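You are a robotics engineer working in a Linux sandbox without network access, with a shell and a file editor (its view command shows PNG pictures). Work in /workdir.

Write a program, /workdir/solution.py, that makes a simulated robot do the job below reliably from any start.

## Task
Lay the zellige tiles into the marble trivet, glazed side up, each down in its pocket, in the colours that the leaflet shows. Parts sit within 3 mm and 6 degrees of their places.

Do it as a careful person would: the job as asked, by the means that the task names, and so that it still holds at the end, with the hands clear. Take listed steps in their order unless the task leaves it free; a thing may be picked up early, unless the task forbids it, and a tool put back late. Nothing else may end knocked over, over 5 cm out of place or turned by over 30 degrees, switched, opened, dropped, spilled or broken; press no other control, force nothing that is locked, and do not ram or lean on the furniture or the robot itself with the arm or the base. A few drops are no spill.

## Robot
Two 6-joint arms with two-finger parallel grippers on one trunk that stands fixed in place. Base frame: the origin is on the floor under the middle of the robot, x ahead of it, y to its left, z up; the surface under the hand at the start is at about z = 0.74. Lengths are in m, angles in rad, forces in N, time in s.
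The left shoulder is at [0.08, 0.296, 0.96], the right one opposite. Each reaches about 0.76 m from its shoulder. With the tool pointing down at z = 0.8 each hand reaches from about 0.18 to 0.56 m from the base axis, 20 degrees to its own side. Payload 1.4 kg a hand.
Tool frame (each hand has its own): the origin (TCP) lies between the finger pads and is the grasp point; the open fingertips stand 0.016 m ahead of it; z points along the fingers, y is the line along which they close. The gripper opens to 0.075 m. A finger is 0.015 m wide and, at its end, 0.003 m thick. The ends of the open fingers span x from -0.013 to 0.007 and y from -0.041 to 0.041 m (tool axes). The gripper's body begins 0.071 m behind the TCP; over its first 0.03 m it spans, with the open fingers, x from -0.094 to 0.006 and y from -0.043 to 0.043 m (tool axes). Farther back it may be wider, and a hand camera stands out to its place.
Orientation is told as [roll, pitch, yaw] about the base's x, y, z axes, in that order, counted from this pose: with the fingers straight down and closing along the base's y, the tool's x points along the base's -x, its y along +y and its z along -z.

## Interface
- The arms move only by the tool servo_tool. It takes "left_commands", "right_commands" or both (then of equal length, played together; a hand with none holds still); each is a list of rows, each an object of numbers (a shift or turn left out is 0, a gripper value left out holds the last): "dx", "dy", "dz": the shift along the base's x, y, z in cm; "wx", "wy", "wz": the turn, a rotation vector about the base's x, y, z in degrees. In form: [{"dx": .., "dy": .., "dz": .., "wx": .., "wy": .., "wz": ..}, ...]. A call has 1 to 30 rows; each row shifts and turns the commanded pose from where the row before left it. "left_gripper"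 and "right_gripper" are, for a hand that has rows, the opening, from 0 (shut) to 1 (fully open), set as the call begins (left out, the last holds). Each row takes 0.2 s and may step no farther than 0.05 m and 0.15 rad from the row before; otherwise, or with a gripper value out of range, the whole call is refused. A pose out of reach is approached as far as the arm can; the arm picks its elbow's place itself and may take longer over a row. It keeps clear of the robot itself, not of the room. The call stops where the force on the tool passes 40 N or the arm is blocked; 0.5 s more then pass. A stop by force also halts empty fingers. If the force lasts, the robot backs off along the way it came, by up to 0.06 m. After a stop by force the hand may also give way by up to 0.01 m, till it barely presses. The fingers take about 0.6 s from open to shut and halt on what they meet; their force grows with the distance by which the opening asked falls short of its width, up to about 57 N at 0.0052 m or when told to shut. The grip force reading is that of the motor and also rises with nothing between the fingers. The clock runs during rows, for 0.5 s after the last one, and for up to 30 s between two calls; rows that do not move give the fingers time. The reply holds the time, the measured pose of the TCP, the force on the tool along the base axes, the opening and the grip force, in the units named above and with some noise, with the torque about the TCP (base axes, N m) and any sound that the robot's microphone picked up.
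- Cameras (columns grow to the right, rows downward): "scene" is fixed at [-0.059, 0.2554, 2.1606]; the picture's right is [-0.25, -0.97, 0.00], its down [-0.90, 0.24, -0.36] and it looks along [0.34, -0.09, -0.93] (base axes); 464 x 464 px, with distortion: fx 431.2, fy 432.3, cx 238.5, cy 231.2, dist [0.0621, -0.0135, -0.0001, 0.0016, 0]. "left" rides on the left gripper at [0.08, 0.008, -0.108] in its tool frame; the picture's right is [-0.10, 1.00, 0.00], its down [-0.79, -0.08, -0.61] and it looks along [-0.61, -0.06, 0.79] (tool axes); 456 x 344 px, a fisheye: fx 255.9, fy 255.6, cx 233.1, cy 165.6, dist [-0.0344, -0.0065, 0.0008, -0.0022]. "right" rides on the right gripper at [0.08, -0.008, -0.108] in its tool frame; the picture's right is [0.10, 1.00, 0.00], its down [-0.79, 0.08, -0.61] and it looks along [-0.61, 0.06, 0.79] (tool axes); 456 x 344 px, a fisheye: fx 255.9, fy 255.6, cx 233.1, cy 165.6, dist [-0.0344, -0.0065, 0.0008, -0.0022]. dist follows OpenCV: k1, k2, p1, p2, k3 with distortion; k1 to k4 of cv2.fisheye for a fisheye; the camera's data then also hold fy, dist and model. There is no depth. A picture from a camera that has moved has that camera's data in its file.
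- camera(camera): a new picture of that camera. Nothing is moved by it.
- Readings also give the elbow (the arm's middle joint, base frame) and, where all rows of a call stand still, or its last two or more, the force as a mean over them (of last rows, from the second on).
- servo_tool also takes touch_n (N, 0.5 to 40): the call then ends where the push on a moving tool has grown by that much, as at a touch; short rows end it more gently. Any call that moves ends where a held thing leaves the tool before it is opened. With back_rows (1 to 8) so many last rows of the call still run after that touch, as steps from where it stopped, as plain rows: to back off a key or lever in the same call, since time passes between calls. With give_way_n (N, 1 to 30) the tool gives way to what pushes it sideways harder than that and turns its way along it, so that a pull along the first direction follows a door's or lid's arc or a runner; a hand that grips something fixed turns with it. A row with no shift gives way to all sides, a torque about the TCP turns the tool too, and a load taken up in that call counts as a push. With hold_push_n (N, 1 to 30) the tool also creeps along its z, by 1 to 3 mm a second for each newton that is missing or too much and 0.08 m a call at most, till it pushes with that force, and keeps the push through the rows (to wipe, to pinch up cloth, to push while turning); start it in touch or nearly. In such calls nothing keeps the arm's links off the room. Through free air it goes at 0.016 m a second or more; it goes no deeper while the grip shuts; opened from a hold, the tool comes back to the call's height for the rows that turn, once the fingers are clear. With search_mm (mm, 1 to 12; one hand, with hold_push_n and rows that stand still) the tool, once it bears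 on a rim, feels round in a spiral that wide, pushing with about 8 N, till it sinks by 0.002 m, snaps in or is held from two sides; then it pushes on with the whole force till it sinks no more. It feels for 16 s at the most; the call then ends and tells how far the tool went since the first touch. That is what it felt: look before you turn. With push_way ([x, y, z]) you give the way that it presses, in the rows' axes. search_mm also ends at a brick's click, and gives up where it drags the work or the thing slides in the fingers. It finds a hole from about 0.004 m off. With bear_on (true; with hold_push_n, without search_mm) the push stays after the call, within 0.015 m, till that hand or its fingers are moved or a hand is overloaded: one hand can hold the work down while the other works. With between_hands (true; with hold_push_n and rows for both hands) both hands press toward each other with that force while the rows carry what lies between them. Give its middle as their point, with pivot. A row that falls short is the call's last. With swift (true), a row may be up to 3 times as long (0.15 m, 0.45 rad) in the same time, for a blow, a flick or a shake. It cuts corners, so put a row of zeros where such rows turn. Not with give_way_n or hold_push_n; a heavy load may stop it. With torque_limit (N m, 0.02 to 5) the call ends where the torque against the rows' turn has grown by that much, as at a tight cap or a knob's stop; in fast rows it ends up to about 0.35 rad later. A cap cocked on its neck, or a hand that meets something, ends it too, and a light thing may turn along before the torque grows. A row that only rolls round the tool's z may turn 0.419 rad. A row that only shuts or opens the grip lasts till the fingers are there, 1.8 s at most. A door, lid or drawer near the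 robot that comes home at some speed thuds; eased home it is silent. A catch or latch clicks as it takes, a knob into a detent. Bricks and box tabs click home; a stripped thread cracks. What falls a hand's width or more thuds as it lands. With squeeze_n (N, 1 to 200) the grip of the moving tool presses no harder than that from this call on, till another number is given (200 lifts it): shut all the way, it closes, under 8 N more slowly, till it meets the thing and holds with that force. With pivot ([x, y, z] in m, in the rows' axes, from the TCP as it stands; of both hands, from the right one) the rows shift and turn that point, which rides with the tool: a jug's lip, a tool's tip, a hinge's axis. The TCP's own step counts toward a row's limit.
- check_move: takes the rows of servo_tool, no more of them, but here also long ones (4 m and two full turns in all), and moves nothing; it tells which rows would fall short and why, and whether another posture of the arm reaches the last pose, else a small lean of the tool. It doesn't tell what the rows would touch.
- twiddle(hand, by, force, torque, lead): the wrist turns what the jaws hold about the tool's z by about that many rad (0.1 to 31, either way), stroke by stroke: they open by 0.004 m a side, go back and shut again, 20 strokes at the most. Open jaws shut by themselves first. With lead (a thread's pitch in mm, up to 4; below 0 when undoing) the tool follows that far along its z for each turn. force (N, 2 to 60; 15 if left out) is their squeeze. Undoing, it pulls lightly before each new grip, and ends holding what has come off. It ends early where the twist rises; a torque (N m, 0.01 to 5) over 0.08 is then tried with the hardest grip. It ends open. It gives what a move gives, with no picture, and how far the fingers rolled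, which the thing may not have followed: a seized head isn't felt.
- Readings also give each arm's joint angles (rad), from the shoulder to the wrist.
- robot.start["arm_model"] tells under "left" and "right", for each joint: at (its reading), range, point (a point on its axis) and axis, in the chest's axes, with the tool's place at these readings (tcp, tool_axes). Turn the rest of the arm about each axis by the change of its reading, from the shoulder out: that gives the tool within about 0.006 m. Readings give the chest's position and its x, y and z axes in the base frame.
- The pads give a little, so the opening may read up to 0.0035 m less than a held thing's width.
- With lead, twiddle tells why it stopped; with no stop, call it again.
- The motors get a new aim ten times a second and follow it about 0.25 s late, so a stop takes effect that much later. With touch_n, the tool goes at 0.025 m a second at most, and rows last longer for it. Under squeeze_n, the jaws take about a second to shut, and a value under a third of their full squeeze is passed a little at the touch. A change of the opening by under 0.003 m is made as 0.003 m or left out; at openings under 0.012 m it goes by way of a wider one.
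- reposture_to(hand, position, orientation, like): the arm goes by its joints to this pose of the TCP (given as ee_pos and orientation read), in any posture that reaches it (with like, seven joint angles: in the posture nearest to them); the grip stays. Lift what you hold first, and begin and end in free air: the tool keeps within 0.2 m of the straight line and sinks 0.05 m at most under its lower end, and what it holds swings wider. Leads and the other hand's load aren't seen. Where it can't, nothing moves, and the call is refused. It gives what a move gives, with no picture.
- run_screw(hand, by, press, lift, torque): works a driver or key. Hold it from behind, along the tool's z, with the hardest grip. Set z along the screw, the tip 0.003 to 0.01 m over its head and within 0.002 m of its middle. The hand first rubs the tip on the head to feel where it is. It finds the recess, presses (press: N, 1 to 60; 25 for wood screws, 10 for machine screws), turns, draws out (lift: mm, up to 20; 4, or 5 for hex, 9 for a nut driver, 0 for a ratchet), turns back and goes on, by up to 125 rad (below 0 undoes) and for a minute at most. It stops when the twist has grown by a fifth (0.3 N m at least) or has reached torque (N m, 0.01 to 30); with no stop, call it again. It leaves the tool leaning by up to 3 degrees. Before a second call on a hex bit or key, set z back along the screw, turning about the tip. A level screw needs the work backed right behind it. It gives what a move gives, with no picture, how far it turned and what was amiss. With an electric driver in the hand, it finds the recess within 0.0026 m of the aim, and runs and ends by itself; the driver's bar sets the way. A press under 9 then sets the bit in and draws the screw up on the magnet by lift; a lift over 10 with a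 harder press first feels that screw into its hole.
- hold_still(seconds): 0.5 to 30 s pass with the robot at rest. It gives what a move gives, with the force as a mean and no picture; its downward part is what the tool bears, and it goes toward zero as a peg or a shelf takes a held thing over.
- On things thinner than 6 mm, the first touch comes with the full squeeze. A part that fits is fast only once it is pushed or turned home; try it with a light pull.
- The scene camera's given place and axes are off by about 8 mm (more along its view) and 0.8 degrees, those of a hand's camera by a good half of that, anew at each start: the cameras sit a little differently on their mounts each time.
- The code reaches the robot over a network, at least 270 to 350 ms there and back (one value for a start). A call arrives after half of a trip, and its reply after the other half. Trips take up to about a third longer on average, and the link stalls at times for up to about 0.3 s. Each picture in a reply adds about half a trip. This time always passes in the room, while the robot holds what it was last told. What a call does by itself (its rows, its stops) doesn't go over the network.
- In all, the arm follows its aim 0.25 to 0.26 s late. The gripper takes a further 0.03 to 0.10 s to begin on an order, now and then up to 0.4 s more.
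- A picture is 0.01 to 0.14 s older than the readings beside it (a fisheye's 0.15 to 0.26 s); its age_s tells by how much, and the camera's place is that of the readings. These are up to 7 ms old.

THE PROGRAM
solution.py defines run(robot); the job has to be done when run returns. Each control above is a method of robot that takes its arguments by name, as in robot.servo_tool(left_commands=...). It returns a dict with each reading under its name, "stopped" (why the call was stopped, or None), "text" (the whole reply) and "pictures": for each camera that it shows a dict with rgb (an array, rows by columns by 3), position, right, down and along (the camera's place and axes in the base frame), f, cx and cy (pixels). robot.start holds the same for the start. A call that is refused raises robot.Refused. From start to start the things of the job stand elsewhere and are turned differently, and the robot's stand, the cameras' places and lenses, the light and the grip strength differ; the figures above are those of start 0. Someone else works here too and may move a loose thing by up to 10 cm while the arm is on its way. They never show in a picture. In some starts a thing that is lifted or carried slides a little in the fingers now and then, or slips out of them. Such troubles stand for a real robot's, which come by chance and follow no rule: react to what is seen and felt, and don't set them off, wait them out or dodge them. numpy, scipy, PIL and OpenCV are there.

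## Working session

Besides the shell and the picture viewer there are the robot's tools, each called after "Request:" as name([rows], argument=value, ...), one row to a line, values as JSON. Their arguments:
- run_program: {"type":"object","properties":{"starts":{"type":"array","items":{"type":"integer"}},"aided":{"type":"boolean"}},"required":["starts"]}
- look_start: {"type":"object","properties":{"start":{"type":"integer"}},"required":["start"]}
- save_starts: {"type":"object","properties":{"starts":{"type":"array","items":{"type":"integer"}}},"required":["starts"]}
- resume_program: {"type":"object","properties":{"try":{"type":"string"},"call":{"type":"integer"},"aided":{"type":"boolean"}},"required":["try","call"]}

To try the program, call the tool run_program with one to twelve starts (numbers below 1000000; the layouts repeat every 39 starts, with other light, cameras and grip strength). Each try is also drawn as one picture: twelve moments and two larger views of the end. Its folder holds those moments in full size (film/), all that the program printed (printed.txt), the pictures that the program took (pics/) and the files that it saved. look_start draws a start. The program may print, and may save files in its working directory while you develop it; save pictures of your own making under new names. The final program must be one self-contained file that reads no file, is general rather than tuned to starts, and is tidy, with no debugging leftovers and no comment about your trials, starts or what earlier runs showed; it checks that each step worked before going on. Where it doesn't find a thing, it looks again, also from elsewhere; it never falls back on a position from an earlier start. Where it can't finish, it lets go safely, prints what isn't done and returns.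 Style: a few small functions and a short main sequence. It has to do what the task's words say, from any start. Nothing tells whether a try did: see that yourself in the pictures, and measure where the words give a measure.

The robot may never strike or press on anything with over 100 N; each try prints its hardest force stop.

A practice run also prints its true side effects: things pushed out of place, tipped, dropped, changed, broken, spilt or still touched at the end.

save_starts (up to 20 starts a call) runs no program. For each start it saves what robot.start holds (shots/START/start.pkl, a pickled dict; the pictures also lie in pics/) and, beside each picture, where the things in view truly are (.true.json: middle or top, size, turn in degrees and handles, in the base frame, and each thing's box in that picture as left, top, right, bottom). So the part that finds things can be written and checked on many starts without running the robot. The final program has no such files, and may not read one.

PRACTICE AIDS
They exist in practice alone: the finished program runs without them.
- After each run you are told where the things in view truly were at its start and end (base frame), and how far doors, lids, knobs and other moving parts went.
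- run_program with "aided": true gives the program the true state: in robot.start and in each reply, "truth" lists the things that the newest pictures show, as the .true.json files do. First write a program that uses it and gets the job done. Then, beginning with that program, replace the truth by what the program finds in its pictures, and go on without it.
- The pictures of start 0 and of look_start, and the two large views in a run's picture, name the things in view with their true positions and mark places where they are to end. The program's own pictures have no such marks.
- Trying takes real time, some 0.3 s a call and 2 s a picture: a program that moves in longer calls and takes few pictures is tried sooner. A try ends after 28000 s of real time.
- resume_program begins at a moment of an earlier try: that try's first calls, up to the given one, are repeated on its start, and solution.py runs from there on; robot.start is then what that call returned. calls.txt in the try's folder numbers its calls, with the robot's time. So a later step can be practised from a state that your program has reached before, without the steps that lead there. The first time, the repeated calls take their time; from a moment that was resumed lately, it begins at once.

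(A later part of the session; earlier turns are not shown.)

```bash
cd /workdir && ls && wc -l src/*.py dev.py && cat src/a_geometry.py src/b_vision.py
```

```text
base.py
cal.pkl
cal.py
cal2.py
cal3.py
cal4.py
cal5.pkl
cal5.py
cal6.py
cam.py
dev.py
e.py
fitfing.py
fitgeo.py
kin.py
lens.py
lib.py
mk.sh
off.py
pics
reach2.py
runs
shots
solution.py
src
start0
t1.py
tt.py
v
  165 src/a_geometry.py
  172 src/b_vision.py
  131 src/c_find.py
  203 src/d_arm.py
   70 src/e_plan.py
  270 src/f_job.py
   62 dev.py
 1073 total
"""Lays the zellige tiles into the marble trivet, step by step as the leaflet shows."""
import itertools

import cv2
import numpy as np
from scipy.ndimage import map_coordinates
from scipy.optimize import least_squares
from scipy.spatial.transform import Rotation

MM = 1e-3
DEG = np.pi / 180


# ---------------------------------------------------------------- poses (4 x 4 matrices)

def pose(position=(0, 0, 0), turn=(0, 0, 0)):
    """A pose from a position and a rotation vector or matrix."""
    T = np.eye(4)
    T[:3, :3] = turn if np.shape(turn) == (3, 3) else cv2.Rodrigues(np.array(turn, float))[0]
    T[:3, 3] = position
    return T


def level(position, yaw):
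    return pose(position, (0, 0, yaw))


def inv(T):
    return pose(-T[:3, :3].T @ T[:3, 3], T[:3, :3].T)


def apply(T, points):
    return np.asarray(points) @ T[:3, :3].T + T[:3, 3]


def shifted(T, x=0.0, y=0.0, z=0.0):
    return pose((x, y, z)) @ T


def stepped(T, step):
    """T shifted by step[:3] and turned about its origin by step[3:], both in the outer axes."""
    return pose(T[:3, 3] + step[:3], pose(turn=step[3:])[:3, :3] @ T[:3, :3])


def step_to(A, B):
    return np.r_[B[:3, 3] - A[:3, 3], Rotation.from_matrix(B[:3, :3] @ A[:3, :3].T).as_rotvec()]


def yaw_of(T):
    return np.arctan2(T[1, 0], T[0, 0])


def tilt_of(T):
    return np.arccos(np.clip(T[2, 2], -1, 1))


def apart(A, B):
    return np.hypot(*(A[:2, 3] - B[:2, 3]))


def wrap(angle, period=2 * np.pi):
    return (angle + period / 2) % period - period / 2


DOWN = pose(turn=np.diag([-1.0, 1.0, -1.0]))


def tool_pose(position, yaw=0.0, lean=0.0, side=0.0):
    """Fingers down; they lean forward about the closing line and sideways across it."""
    return level(position, yaw) @ pose(turn=(0, -lean, 0)) @ pose(turn=(side, 0, 0)) @ DOWN


# ---------------------------------------------------------------- the arm's links

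UPPER_ARM, FOREARM, FOREARM_BEND = 0.264, np.hypot(0.245, 0.06), np.arctan2(0.06, 0.245)
WRIST, TCP_AHEAD, TCP_ASIDE = 0.074, 0.1663, 0.044


def joints_for(side, T):
    """Joint angles (in one sense for both arms) for a tool pose, and the reach left over in m."""
    centre = T[:3, 3] - TCP_AHEAD * T[:3, 2] - TCP_ASIDE * T[:3, 0] - (0.06, 0.3 * side, 0.96)
    swing = np.arctan2(centre[1], centre[0])
    c, s = np.cos(swing), np.sin(swing)
    x, _, z = (np.array([[c, s, 0], [-s, c, 0], [0, 0, 1]]) @ T[:3, :3]).T
    pitch = np.arctan2(z[0], z[2]) % (2 * np.pi)
    out = np.hypot(centre[0], centre[1]) - 0.02 - WRIST * np.sin(pitch)
    up = centre[2] - WRIST * np.cos(pitch)
    span = np.hypot(out, up)
    elbow = np.arccos(np.clip((span**2 - UPPER_ARM**2 - FOREARM**2) / (2 * UPPER_ARM * FOREARM), -1, 1))
    shoulder = np.arctan2(out, up) - np.arctan2(FOREARM * np.sin(elbow), UPPER_ARM + FOREARM * np.cos(elbow))
    elbow += FOREARM_BEND
    c, s = np.cos(pitch), np.sin(pitch)
    roll = np.arctan2(x[1] * (s * z[0] + c * z[2]) - z[1] * (s * x[0] + c * x[2]), c * x[0] - s * x[2])
    angles = np.array([swing, shoulder, elbow, pitch - shoulder - elbow, np.arcsin(np.clip(z[1], -1, 1)), roll])
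    return angles, UPPER_ARM + FOREARM - span


def tool_for(side, q):
    T = level((0.06, 0.3 * side, 0.96), q[0]) @ pose((0.02, 0, 0), (0, q[1], 0))
    T = T @ pose((0, 0, UPPER_ARM), (0, q[2], 0)) @ pose((-0.06, 0, 0.245), (0, q[3], 0))
    return T @ pose((0, 0, WRIST), (-q[4], 0, 0)) @ pose(turn=(0, 0, q[5])) @ pose((TCP_ASIDE, 0, TCP_AHEAD))


# ---------------------------------------------------------------- the trivet and its tiles

TABLE_Z, TRIVET_Z = 0.74, 0.76
THICK, GLAZED, PROUD = 17 * MM, 10 * MM, 9.5 * MM  # a tile's height, that of its glaze, and how far it stands out when laid


def star(tip):
    angles = np.arange(16) * np.pi / 8
    return np.c_[np.cos(angles), np.sin(angles)] * np.tile([tip, 0.7654 * tip], 8)[:, None]


def grown(polygon, by):
    """An anticlockwise polygon with each side moved outward."""
    along = np.roll(polygon, -1, 0) - polygon
    out = along[:, ::-1] * (1, -1) / np.linalg.norm(along, axis=1)[:, None]
    before = np.roll(out, 1, 0)
    return polygon + by * (out + before) / (1 + (out * before).sum(1))[:, None]


def lifted(polygon, z=0.0):
    return np.c_[polygon, np.full(len(polygon), z)]


OUTLINE = {"large star": star(27 * MM), "small star": star(20 * MM),
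           "petal": np.array([(34, 0), (16, 15), (-16, 15), (-34, 0), (-16, -15), (16, -15)]) * MM,
           "diamond": np.array([(27, 0), (0, 17), (-27, 0), (0, -17)]) * MM}
SYMMETRY = {"large star": np.pi / 4, "small star": np.pi / 4, "petal": np.pi, "diamond": np.pi}
RIM = np.array([(185, 50), (97, 138), (-97, 138), (-185, 50), (-185, -50), (-97, -138), (97, -138), (185, -50)]) * MM

# The leaflet's steps: shape, colour, and the pockets' distance from the middle and angles from the long axis.
LEAFLET = [("large star", "red", 0.0, [0]),
           ("petal", "blue", 64 * MM, [22.5, 112.5, 202.5, 292.5]),
           ("petal", "green", 64 * MM, [67.5, 157.5, 247.5, 337.5]),
           ("diamond", "yellow", 99 * MM, [0, 90, 180, 270]),
           ("diamond", "black", 99 * MM, [45, 135, 225, 315]),
           ("small star", "red", 154 * MM, [0, 180])]


class Tile:
    """Its pose is that of the middle of its glazed face, with x along its length."""

    def __init__(self, shape, colour, T):
        self.shape, self.colour, self.pose = shape, colour, T


class Pocket:
    """Its seat is the pose of its tile in the frame of the trivet's top."""

    def __init__(self, shape, colour, radius, angle):
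        self.shape, self.colour, self.filled = shape, colour, False
        self.name = f"{colour} {shape} at {angle} degrees"
        self.seat = level((0, 0, PROUD), angle * DEG) @ pose((radius, 0, 0))
        self.outline = apply(self.seat, lifted(grown(OUTLINE[shape], 0.42 * MM), -PROUD))


def alike(shape, T):
    """All poses in which a tile looks as it does at T."""
    return [T @ level((0, 0, 0), yaw) for yaw in np.arange(0, 6.2, SYMMETRY[shape])]


def all_pockets():
    return [Pocket(shape, colour, radius, a) for shape, colour, radius, angles in LEAFLET for a in angles]


# ---------------------------------------------------------------- pictures and edge fitting

LEAST_RISE = 3
# For each glaze, the mix of log red, green and blue that is lower on it than around it.
CONTRAST = {"red": (-1, 1, 0), "blue": (1, 0, -1), "green": (1, -1, 0), "yellow": (0, -1, 1), "black": (1, 0, 0)}


class View:
    """One picture, with the camera's pose as it was read."""

    def __init__(self, picture, white=(1, 1, 1)):
        self.lens = picture
        self.rgb = cv2.GaussianBlur(np.asarray(picture["rgb"], np.float32), (0, 0), 0.6)
        self.grey = self.rgb.mean(2)
        self.logs = np.log(self.rgb / np.float32(white) + 0.07)
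        self.contrast = {colour: self.logs @ np.float32(mix) * 50 for colour, mix in CONTRAST.items()}
        u, _, v = np.linalg.svd(np.array([picture["right"], picture["down"], picture["along"]], float).T)
        self.camera = pose(picture["position"], u @ v)
        self.free = np.ones(self.grey.shape, np.uint8)
        self.free[[0, 1, -2, -1]] = self.free[:, [0, 1, -2, -1]] = 0

    def pixels(self, points):
        x, y, z = np.moveaxis((points - self.camera[:3, 3]) @ self.camera[:3, :3], -1, 0)
        k, r = self.lens["dist"], np.hypot(x, y) + 1e-12
        if self.lens["model"] == "fisheye":
            a = np.minimum(np.arctan2(r, z), 1.3)
            scale = a * (1 + a**2 * (k[0] + a**2 * (k[1] + a**2 * (k[2] + a**2 * k[3])))) / r
        else:
            a = np.minimum(r / np.maximum(z, 1e-6), 1.2)
            scale = a * (1 + a**2 * (k[0] + a**2 * (k[1] + a**2 * k[4]))) / r
        return np.stack([self.lens["f"] * x * scale + self.lens["cx"], self.lens["fy"] * y * scale + self.lens["cy"]], -1)

    def shows(self, uv):
        return sample(self.free, uv, 0) > 0

    def hide(self, corners):
        """Marks the pixels that a convex body covers."""
        cv2.fillConvexPoly(self.free, cv2.convexHull(np.round(16 * self.pixels(corners)).astype(np.int32)), 0, shift=4)

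    def from_above(self, image, area, z, cell):
        """The image laid out on a level plane (rows along x, columns along y), and which cells it shows."""
        x, y = np.meshgrid(np.arange(area[0], area[1], cell), np.arange(area[2], area[3], cell), indexing="ij")
        uv = self.pixels(np.stack([x, y, np.full_like(x, z)], -1)).astype(np.float32)
        return cv2.remap(image, uv, None, cv2.INTER_LINEAR), cv2.remap(self.free, uv, None, cv2.INTER_NEAREST) > 0


def sample(image, uv, order=1):
    return map_coordinates(image, [uv[..., 1], uv[..., 0]], order=order)


def edge_points(start, end, outward, spacing):
    """Rows of point, direction and outward direction along a straight edge."""
    start, end = np.asarray(start, float), np.asarray(end, float)
    length = np.linalg.norm(end - start)
    return [(p, (end - start) / length, outward) for p in np.linspace(start, end, max(3, int(length / spacing) + 2))[1:-1]]


def sides(polygon):
    for a, b in zip(polygon, np.roll(polygon, -1, 0)):
        yield a, b, np.cross(b - a, (0, 0, 1)) / np.linalg.norm(b - a)


def polygon_edges(polygon, spacing):
    return np.array([row for side in sides(polygon) for row in edge_points(*side, spacing)])


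def edges_in_picture(view, edges, T):
    """Pixels and outward normals of the edges of a thing at pose T in the camera's frame."""
    uv, ahead, outside = (view.pixels(apply(T, edges[:, 0] + 1e-4 * d)) for d in (0, edges[:, 1], edges[:, 2]))
    normal = (ahead - uv)[:, ::-1] * (1, -1)
    normal *= (np.sign((normal * (outside - uv)).sum(1)) / np.linalg.norm(normal, axis=1))[:, None]
    return uv, normal


def steepest_rise(image, uv, normal, reach):
    """How far along each normal the image rises most steeply, and by how much a pixel."""
    steps = np.arange(-reach - 1, reach + 1.01, 0.5)
    values = sample(image, uv[:, None] + normal[:, None] * steps[:, None])
    rise = values[:, 2:] - values[:, :-2]
    best = rise[:, 1:-1].argmax(1) + 1
    a, b, c = (rise[np.arange(len(uv)), best + k] for k in (-1, 0, 1))
    offset = steps[best + 1] + 0.25 * (a - c) / np.minimum(a - 2 * b + c, -1e-6)
    return np.clip(offset, -reach - 1, reach + 1), np.where((b >= a) & (b >= c), b, 0)


def match_edges(view, image, edges, T, reach):
    """The points whose edge is found within reach, its pixels and normals; and how many points are in view."""
    uv, normal = edges_in_picture(view, edges, T)
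    visible = view.shows(uv + 2 * normal) & view.shows(uv - 2 * normal)
    offset, rise = steepest_rise(image, uv, normal, reach)
    found = visible & (rise > LEAST_RISE)
    return view, edges[found, 0], (uv + normal * offset[:, None])[found], normal[found], visible.sum()


def fit_edges(layers, T, reaches, prior=lambda T: []):
    """Refines a pose till its edges lie where the images rise outward.

    layers(T) lists view, image and edges; prior(T) gives further residuals.
    Returns the pose and the share of the edges in view that fit."""
    for reach in reaches:
        matches = [match_edges(*layer, T, reach) for layer in layers(T)]
        count = sum(len(match[1]) for match in matches)
        if count < 12:
            return T, 0.0

        def misses(T):
            return np.concatenate([((view.pixels(apply(T, points)) - goal) * normal).sum(1)
                                   for view, points, goal, normal, _ in matches] + [prior(T)])

        for _ in range(3):
            miss = misses(T)
            slopes = np.array([misses(stepped(T, d)) - miss for d in 1e-5 * np.eye(6)]).T / 1e-5
            weight = 1 / (1 + (miss / (0.25 * reach)) ** 2)
            weight[count:] = 1
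            T = stepped(T, -np.linalg.solve(slopes.T * weight @ slopes + np.eye(6), slopes.T * weight @ miss))
    return T, (abs(misses(T)[:count]) < 0.55 * reach).sum() / sum(match[4] for match in matches)


def near_to(T, shift, turn):
    """A prior that keeps a pose near T: so much shift or turn (base axes) counts as one pixel."""
    scale = np.r_[np.broadcast_to(shift, 3), np.broadcast_to(turn, 3)]
    return lambda P: step_to(T, P) / scale


# ---------------------------------------------------------------- the hand in its own camera

def nominal_mount(side):
    along = np.array([-0.6096, -0.0592 * side, 0.7905])
    right = np.cross(along, (0, 0, 1))
    right /= np.linalg.norm(right)
    return pose((0.08, 0.008 * side, -0.108), np.array([right, np.cross(along, right), along]).T)


FINGER_BACK = np.array([(7.35, 2.6, 11.7), (8.2, 6.55, -14.2), (8.7, 18.5, -44.3)]) * MM
FINGER_PAD = np.array([(-21.2, 0.26, -4.3), (-52.0, 2.2, -39.3)]) * MM
FINGER_END = np.array([(6.7, 0.2, 14.7), (6.7, 2.2, 14.7)]) * MM


def finger_edges(opening):
    rows = (edge_points(*FINGER_BACK[:2], (0, 1, 0), 3 * MM) + edge_points(*FINGER_BACK[1:], (0, 1, 0), 2 * MM)
            + edge_points(*FINGER_PAD, (0, -1, 0), 2.5 * MM) + edge_points(*FINGER_END, (0, 0, 1), 0.5 * MM))
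    edges = np.array(rows)
    edges[:, 0, 1] += opening / 2
    return np.r_[edges, edges * (1, -1, 1)]


def find_mount(view, side, opening):
    """The camera's true pose on the hand, from the outline of the fingers; and how well that fits."""
    edges, tool = finger_edges(opening), view.camera @ inv(nominal_mount(side))
    _, normal = edges_in_picture(view, edges, tool)
    steps = np.arange(-14, 14.1) * MM
    shifts = np.array(list(itertools.product(steps[2:-2], steps[2:-2], steps[::2]))) @ view.camera[:3, :3].T
    uv = view.pixels(apply(tool, edges[:, 0]) + shifts[:, None])
    contrast = np.log((sample(view.grey, uv + 2 * normal) + 10) / (sample(view.grey, uv - 2 * normal) + 10))
    guess = shifted(tool, *shifts[contrast.clip(-0.5, 0.7).mean(1).argmax()])
    tool, share = fit_edges(lambda T: [(view, view.grey / 2, edges)], guess, (3, 2, 1.5, 1.5), near_to(tool, 1, DEG))
    return inv(tool) @ view.camera, share


def hide_hand(view, tool, opening):
    finger = np.array([(8, -0.7, 16), (8, 3.4, 16), (-7, -0.7, 16), (-7, 3.4, 16), (8.5, 7.3, -14), (-30, 0, -14)]) * MM
    root = np.array([(8.5, 7.3, -14), (-30, 0, -14), (8.5, 0, -14), (9, 22, -44), (-58, 1.5, -44), (9, 1, -44)]) * MM
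    base = np.array([(9, 22, -44), (-58, 1.5, -44), (9, 1, -44), (9, 30, -62), (9, 0, -62), (-80, 2, -62)]) * MM
    parts = [(part + (0, opening / 2, 0)) * (1, s, 1) for part in (finger, root, base) for s in (1, -1)]
    parts.append(np.array([(x, y, z) for x in (9, -90) for y in np.linspace(-48, 48, 7) for z in (-62, -90)]) * MM)
    parts.append(np.array([(x, y, z) for x in (9, -5) for y in np.linspace(-55, 55, 7) for z in (-55, -62)]) * MM)
    for part in parts:
        view.hide(apply(tool, part))
    rows, columns = np.indices(view.free.shape)
    view.free[(np.hypot(columns - view.lens["cx"], rows - view.lens["cy"]) > 0.97 * view.lens["f"]) | (rows > 290)] = 0
```

```bash
cd /workdir && cat src/c_find.py src/d_arm.py
```

```text
# ---------------------------------------------------------------- finding tiles

WORKTOP = (0.15, 0.80, -0.72, 0.74)
TILE_EDGES = {shape: polygon_edges(lifted(outline), 2 * MM) for shape, outline in OUTLINE.items()}


def moved(T, edges):
    return edges @ T[:3, :3].T + np.array([T[:3, 3], (0, 0, 0), (0, 0, 0)])


def within(shape, points):
    x, y, _ = TILE_EDGES[shape][:, 0].T
    bound = np.interp(np.arctan2(points[..., 1], points[..., 0]), np.arctan2(y, x), np.hypot(x, y), period=2 * np.pi)
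    return np.hypot(points[..., 0], points[..., 1]) < bound


def silhouette(shape, T, view):
    """The edges that bound the glaze of a tile at T in a view."""
    eye, edges = apply(inv(T), view.camera[:3, 3]), TILE_EDGES[shape].copy()
    edges[((eye - edges[:, 0]) * edges[:, 2]).sum(1) > 0, 0, 2] = -GLAZED
    rays = edges[:, 0] + 1.2 * MM * edges[:, 2] - eye
    passes = eye + rays * ((np.linspace(0, -GLAZED, 5)[:, None] - eye[2]) / rays[:, 2])[..., None]
    return edges[~within(shape, passes).any(0)]


def fit_tile(views, tile, reaches, prior):
    """A tile's refined pose, and how well it fits."""
    return fit_edges(lambda T: [(view, view.contrast[tile.colour], silhouette(tile.shape, T, view)) for view in views],
                     tile.pose, reaches, prior)


def quality(view, points):
    """How much a view tells about level things at these points: most when they are near and right below."""
    rays = view.camera[:3, 3] - points
    length = np.linalg.norm(rays, axis=-1)
    return np.maximum(rays[..., 2] / length - 0.5, 0) / length**2


def best_views(views, point, count=4):
    ring = point + lifted(OUTLINE["diamond"])
    worth = [quality(view, point) * view.shows(view.pixels(ring)).mean() ** 3 for view in views]
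    return [views[k] for k in np.argsort(worth)[::-1][:count] if worth[k] > 0.1 * max(worth)]


def glaze_maps(views, cell):
    """For each colour, how much each cell of the worktop looks like that glaze."""
    total, maps = 1e-3, dict.fromkeys(CONTRAST, 0)
    x, y = np.meshgrid(np.arange(*WORKTOP[:2], cell), np.arange(*WORKTOP[2:], cell), indexing="ij")
    for view in views:
        logs, shown = view.from_above(view.logs, WORKTOP, TRIVET_Z, cell)
        r, g, b = np.moveaxis(logs, -1, 0)
        around = cv2.morphologyEx(np.where(shown, r, -3), cv2.MORPH_CLOSE, np.ones((25, 25)))
        margins = {"red": np.minimum(r - g - 0.5, b - g + 0.45), "blue": np.minimum(b - r - 0.25, b - g),
                   "green": np.minimum(g - r - 0.22, g - b), "yellow": np.minimum(g - b - 0.55, g - r + 0.5),
                   "black": np.minimum(around - r - 0.55, 0.3 - np.ptp(logs, axis=2))}
        weight = shown * quality(view, np.stack([x, y, np.full_like(x, TRIVET_Z)], -1))
        total = total + weight
        for colour, margin in margins.items():
            maps[colour] = maps[colour] + weight * np.clip(0.5 + margin / 0.2, 0, 1)
    return {colour: cv2.GaussianBlur(summed / total, (0, 0), 8 * MM / cell) for colour, summed in maps.items()}


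def glaze_spots(views, cell=2 * MM):
    """Colour and place of whatever may be a tile."""
    for colour, seen in glaze_maps(views, cell).items():
        for i, j in np.argwhere((seen > 0.3) & (seen == cv2.dilate(seen, np.ones((17, 17))))):
            yield colour, np.array([WORKTOP[0] + i * cell, WORKTOP[2] + j * cell, TRIVET_Z])


def identify(views, colour, guesses):
    """The tile of that colour that fits best near one of the guessed poses, and how well it does."""
    fits = []
    for shape in {shape for shape, glaze, _, _ in LEAFLET if glaze == colour}:
        for guess in guesses(shape):
            T, share = fit_tile(views, Tile(shape, colour, guess), (8, 5, 3), near_to(guess, 3 * MM, 4 * DEG))
            fits.append((Tile(shape, colour, T), share))
    tile = max(fits, key=lambda fit: fit[1])[0]
    tile.pose, share = fit_tile(views, tile, (4, 3, 2.5), near_to(tile.pose, 5 * MM, 10 * DEG))
    return tile, share


def lying_at(spot):
    return lambda shape: [level(spot, yaw) for yaw in np.arange(0, SYMMETRY[shape] - 0.01, 22.5 * DEG)]


# ---------------------------------------------------------------- finding the trivet

POCKET_EDGES = [polygon_edges(pocket.outline, 4 * MM) for pocket in all_pockets()]
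RIM_EDGES = polygon_edges(lifted(RIM), 8 * MM) * np.array([1, 1, -1])[:, None]


def fit_trivet(views, T, pockets, reaches=(6, 4, 2, 1.5), prior=lambda T: []):
    """The trivet's pose from its rim, its empty pockets and the tiles that lie in it."""
    rims = np.concatenate([RIM_EDGES] + [e for e, pocket in zip(POCKET_EDGES, pockets) if not pocket.filled])

    def layers(view):
        yield view, view.grey, rims
        for colour in CONTRAST:
            edges = [moved(pocket.seat, silhouette(pocket.shape, T @ pocket.seat, view)[::2])
                     for pocket in pockets if pocket.filled and pocket.colour == colour]
            if edges:
                yield view, view.contrast[colour], np.concatenate(edges)

    found = [layer for view in views for layer in layers(view)]
    return fit_edges(lambda T: found, T, reaches, prior)


def trivet_guesses(view, cell=2.5 * MM):
    """Poses (base frame) at which the pattern of dark pockets matches the picture best."""
    grey, shown = view.from_above(np.log(view.grey + 10), WORKTOP, TRIVET_Z, cell)
    shown = shown.astype(np.float32)
    mean = cv2.GaussianBlur(grey * shown, (0, 0), 6) / (cv2.GaussianBlur(shown, (0, 0), 6) + 1e-6)
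    dark, half, found = np.clip(mean - grey, -0.2, 0.2) * shown, 72, []
    for yaw in np.arange(0, 45, 3) * DEG:
        pattern = np.zeros((2 * half + 1, 2 * half + 1), np.float32)
        for pocket in all_pockets()[:17]:
            corners = apply(level((0, 0, 0), yaw), pocket.outline)[:, 1::-1] / cell + half
            cv2.fillPoly(pattern, [np.round(16 * corners).astype(np.int32)], 1, shift=4)
        score = cv2.filter2D(dark, -1, pattern - cv2.GaussianBlur(pattern, (0, 0), 6), borderType=cv2.BORDER_CONSTANT)
        i, j = np.unravel_index(score.argmax(), score.shape)
        found.append((score.max(), (WORKTOP[0] + i * cell, WORKTOP[2] + j * cell, TRIVET_Z), yaw))
    _, position, yaw = max(found)
    return [level(position, yaw + k * np.pi / 4) for k in range(4)]


def find_trivet(view, pockets):
    """The trivet's pose and how well it fits, with no guess given."""
    fits = [fit_trivet([view], guess, pockets, (7, 5, 4, 3, 2, 1.5)) for guess in trivet_guesses(view)]
    return max(fits, key=lambda fit: fit[1])


# ---------------------------------------------------------------- moving the arms

FULL_OPENING = 75 * MM
LOWEST = np.array([-2.0, -1.5, 0.55, -1.47, -1.47, -1.98])
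HIGHEST = np.array([2.0, 2.0, 2.95, 1.47, 1.47, 1.98])
TIP = np.array([0, 0, 16 * MM])
TRAVEL_Z = 0.805  # of the fingertips
CAMERA_BOX = np.array(list(itertools.product((0.06, 0.1), (-0.03, 0.03), (-0.125, -0.1))))
BODY_BOX = np.array(list(itertools.product((-0.094, 0.006), (-0.055, 0.055), (-0.15, -0.071))))


class Trouble(Exception):
    """A step did not go as it should."""


def as_row(step):
    return dict(zip(("dx", "dy", "dz", "wx", "wy", "wz"), np.r_[step[:3] * 100, step[3:] / DEG].tolist()))


def lowest(tool):
    """The height of the lowest point of the hand, or of a tile in it."""
    return apply(tool, np.r_[CAMERA_BOX, TIP + lifted(OUTLINE["petal"], 8 * MM)])[:, 2].min()


def true_tool(side, reading, errors):
    """The tool's true pose, given the offsets of the six joints and of the arm's foot."""
    return shifted(tool_for(side, joints_for(side, reading)[0] + errors[:6]), *errors[6:9])


class Arm:
    """One arm. Its poses are true ones; only what is read from and told to the robot is in the motors' terms."""

    def __init__(self, robot, name):
        self.robot, self.name, self.side = robot, name, 1 if name == "left" else -1
        self.errors, self.mount, self.white = np.zeros(9), nominal_mount(self.side), np.ones(3)
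        self.parked = tool_pose((0.28, 0.38 * self.side, 0.94))
        self.read(robot.start)
        self.told = self.reading

    def read(self, reply):
        turn = Rotation.from_euler("xyz", reply[self.name + "_orientation"]).as_matrix()
        self.reading = pose(reply[self.name + "_ee_pos"], turn) @ DOWN
        self.opening = reply[self.name + "_width"]
        self.reply = reply

    @property
    def tool(self):
        return true_tool(self.side, self.reading, self.errors)

    @property
    def aim(self):
        return true_tool(self.side, self.told, self.errors)

    def joints(self, T):
        angles, spare = joints_for(self.side, shifted(T, *-self.errors[6:]))
        return angles - self.errors[:6], spare

    def reaches(self, T):
        angles, spare = self.joints(T)
        return spare > 0 and (angles > LOWEST).all() and (angles < HIGHEST).all()

    def in_motor_terms(self, T):
        return tool_for(self.side, np.clip(self.joints(T)[0], LOWEST - (0, 0, 0.15, 0.04, 0.04, 0.05), HIGHEST + 0.04))

    def reset(self, T):
        """Goes to a pose whatever the arm was told before."""
        self.told = self.in_motor_terms(T)
        angles = Rotation.from_matrix((self.told @ DOWN)[:3, :3]).as_euler("xyz")
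        self.read(self.robot.reposture_to(hand=self.name, position=self.told[:3, 3].tolist(), orientation=angles.tolist()))

    def line(self, T, pace=30 * MM):
        aim = self.aim
        step = step_to(aim, T)
        count = int(max(np.linalg.norm(step[:3]) / pace, np.linalg.norm(step[3:]) / 0.12)) + 1
        return [stepped(aim, step * (k + 1) / count) for k in range(count)]

    def arc(self, T):
        """A way on which the joints turn evenly, but which neither sags nor swings out to the back."""
        aim = self.aim
        start, end = joints_for(self.side, aim)[0], joints_for(self.side, T)[0]
        count = int(max(abs(end - start).sum() / 0.13, 1.3 * len(self.line(T))))
        path = []
        for s in np.arange(1, count + 1) / count:
            P = tool_for(self.side, (1 - s) * start + s * end)
            back = (1 - s) * aim[0, 3] + s * T[0, 3] - min(0.05, apart(aim, T) / 4) * np.sin(np.pi * s)
            low = (1 - s) * lowest(aim) + s * lowest(T)
            path.append(shifted(P, x=min(0, max(back, 0.42) - P[0, 3]), z=max(0, low - lowest(P))))
        return path

    def follow(self, path, rest=0, **options):
        for k in range(0, max(len(path), 1), 24):
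            play({self: path[k:k + 24]}, rest * (k + 24 >= len(path)), **options)

    def steer(self, T, rest=1, **options):
        """A short move that makes up for how far the tool stands off its aim."""
        self.follow(self.line(stepped(self.aim, step_to(self.tool, T)), 8 * MM), rest, **options)

    def home_in(self, T, tolerance):
        for _ in range(5):
            self.steer(T)
            if np.linalg.norm(step_to(self.tool, T)[:3]) < tolerance:
                break

    def rise(self, height=TRAVEL_Z, **options):
        """Goes straight up till the fingertips are at that height."""
        tool = self.tool
        self.follow(self.line(shifted(tool, z=max(0, height - apply(tool, TIP)[2])), 15 * MM), **options)

    def travel(self, T, rest=4, **options):
        """Goes to a pose over the top of whatever lies on the table."""
        if apply(self.tool, TIP)[2] < TRAVEL_Z - 8 * MM:
            self.rise()
        above = shifted(T, z=max(0, TRAVEL_Z - apply(T, TIP)[2]))
        self.follow(self.arc(above) + [shifted(T, z=(above - T)[2, 3] * s) for s in (0.5, 0)], rest, **options)
        if np.linalg.norm(step_to(self.tool, T)[:3]) > 20 * MM:
            raise Trouble(f"the {self.name} hand did not get where it was sent")

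    def park(self):
        if apart(self.aim, self.parked) > 0.02:
            self.travel(self.parked, rest=0)

    def look(self):
        view = View(self.robot.camera(camera=self.name)["pictures"][self.name], self.white)
        view.camera, view.reading, view.opening = self.tool @ self.mount, self.reading, self.opening
        hide_hand(view, self.tool, self.opening)
        return view


def play(paths, rest=0, opening=None, **options):
    """Runs paths of equal length, one for each arm, and lets the arms settle for some rows."""
    for arm, path in paths.items():
        poses = [arm.told] + [arm.in_motor_terms(T) for T in path]
        options[arm.name + "_commands"] = [as_row(step_to(a, b)) for a, b in zip(poses, poses[1:])] + [{"dx": 0.0}] * rest
        if opening is not None:
            options[arm.name + "_gripper"] = float(np.clip(opening / FULL_OPENING, 0, 1))
        arm.told = poses[-1]
    reply = arm.robot.servo_tool(**options)
    for arm in paths:
        arm.read(reply)
        if reply["stopped"]:
            arm.told = arm.reading
    if reply["stopped"]:
        raise Trouble(reply["stopped"])


# ---------------------------------------------------------------- calibrating on the trivet

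def viewpoints(arm, spot, count):
    """Reachable poses, as unlike each other as can be, from which the camera sees a spot."""
    ahead = np.arctan2(spot[1] - 0.3 * arm.side, spot[0] - 0.06)
    poses = [level((*spot[:2], z), ahead + turn * DEG) @ pose((-back, 0, 0)) @ tool_pose((0, 0, 0), aside * DEG, lean * DEG)
             for z in (0.85, 0.9) for back in (0.03, 0.08, 0.14, 0.2) for turn in (0, -35, 35, -70, 70)
             for aside in (0, -25, 25) for lean in (0, 15, 30)]
    seen = [apply(inv(T @ arm.mount), spot) for T in poses]
    poses = [T for T, (x, y, z) in zip(poses, seen) if -0.5 < y / z < 0 and abs(x / z) < 0.45 and arm.reaches(T)]
    angles = np.array([arm.joints(T)[0] for T in poses])
    chosen = [0] * bool(poses)
    while 0 < len(chosen) < min(count, len(poses)):
        chosen.append(np.linalg.norm(angles[:, None] - angles[chosen], axis=2).min(1).argmax())
    return [poses[k] for k in sorted(chosen, key=lambda k: angles[k, 5])]


def calibrate(sightings, trivet):
    """Sets the arms' errors so that all sightings (reading, trivet's pose from the tool) agree; returns its pose."""
    def unpack(p):
        return level((*p[:2], TRIVET_Z), p[2]), zip(sightings, p[3:].reshape(-1, 11))

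    def misses(p):
        T, arms = unpack(p)
        found = [step_to(T, true_tool(arm.side, reading, e) @ pose(turn=(*e[9:], 0)) @ seen)
                 for arm, e in arms for reading, seen in sightings[arm]]
        spread = [2 * DEG] * 6 + [6 * MM, 6 * MM, 3 * MM] + [0.4 * DEG] * 2
        return np.r_[np.ravel(np.divide(found, [MM] * 3 + [0.2 * DEG] * 3)), np.ravel(p[3:].reshape(-1, 11) / spread)]

    guess = np.r_[trivet[:2, 3], yaw_of(trivet), np.zeros(11 * len(sightings))]
    trivet, arms = unpack(least_squares(misses, guess, loss="soft_l1", f_scale=2).x)
    for arm, e in arms:
        arm.errors, arm.mount = e[:9], pose(turn=(*e[9:], 0)) @ arm.mount
    return trivet


def study_trivet(arm, trivet):
    """Looks at the trivet from several sides: finds the camera's mount and white, and returns the sightings."""
    views = []
    for T in viewpoints(arm, trivet[:3, 3], 6):
        arm.travel(T, rest=5, opening=45 * MM)
        views.append(arm.look())
    mounts = sorted((find_mount(view, arm.side, view.opening) for view in views), key=lambda fit: -fit[1])[:3]
    arm.mount = stepped(arm.mount, np.median([step_to(arm.mount, mount) for mount, _ in mounts], 0))
    sightings, whites = [], []
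    for view in views:
        T, share = find_trivet(view, all_pockets())
        T = T @ level((0, 0, 0), np.pi * round((yaw_of(trivet) - yaw_of(T)) / np.pi))
        if share > 0.7 and abs(wrap(yaw_of(trivet) - yaw_of(T))) < 15 * DEG:
            sightings.append((view.reading, arm.mount @ inv(view.camera) @ T))
            uv = view.pixels(apply(T, RIM_EDGES[:, 0] * 0.93))
            whites += [view.rgb[v, u] for u, v in uv[view.shows(uv)].astype(int)]
    if len(sightings) < 3:
        raise Trouble(f"the {arm.name} hand does not see the trivet well")
    arm.white = np.median(whites, 0)
    return sightings
```

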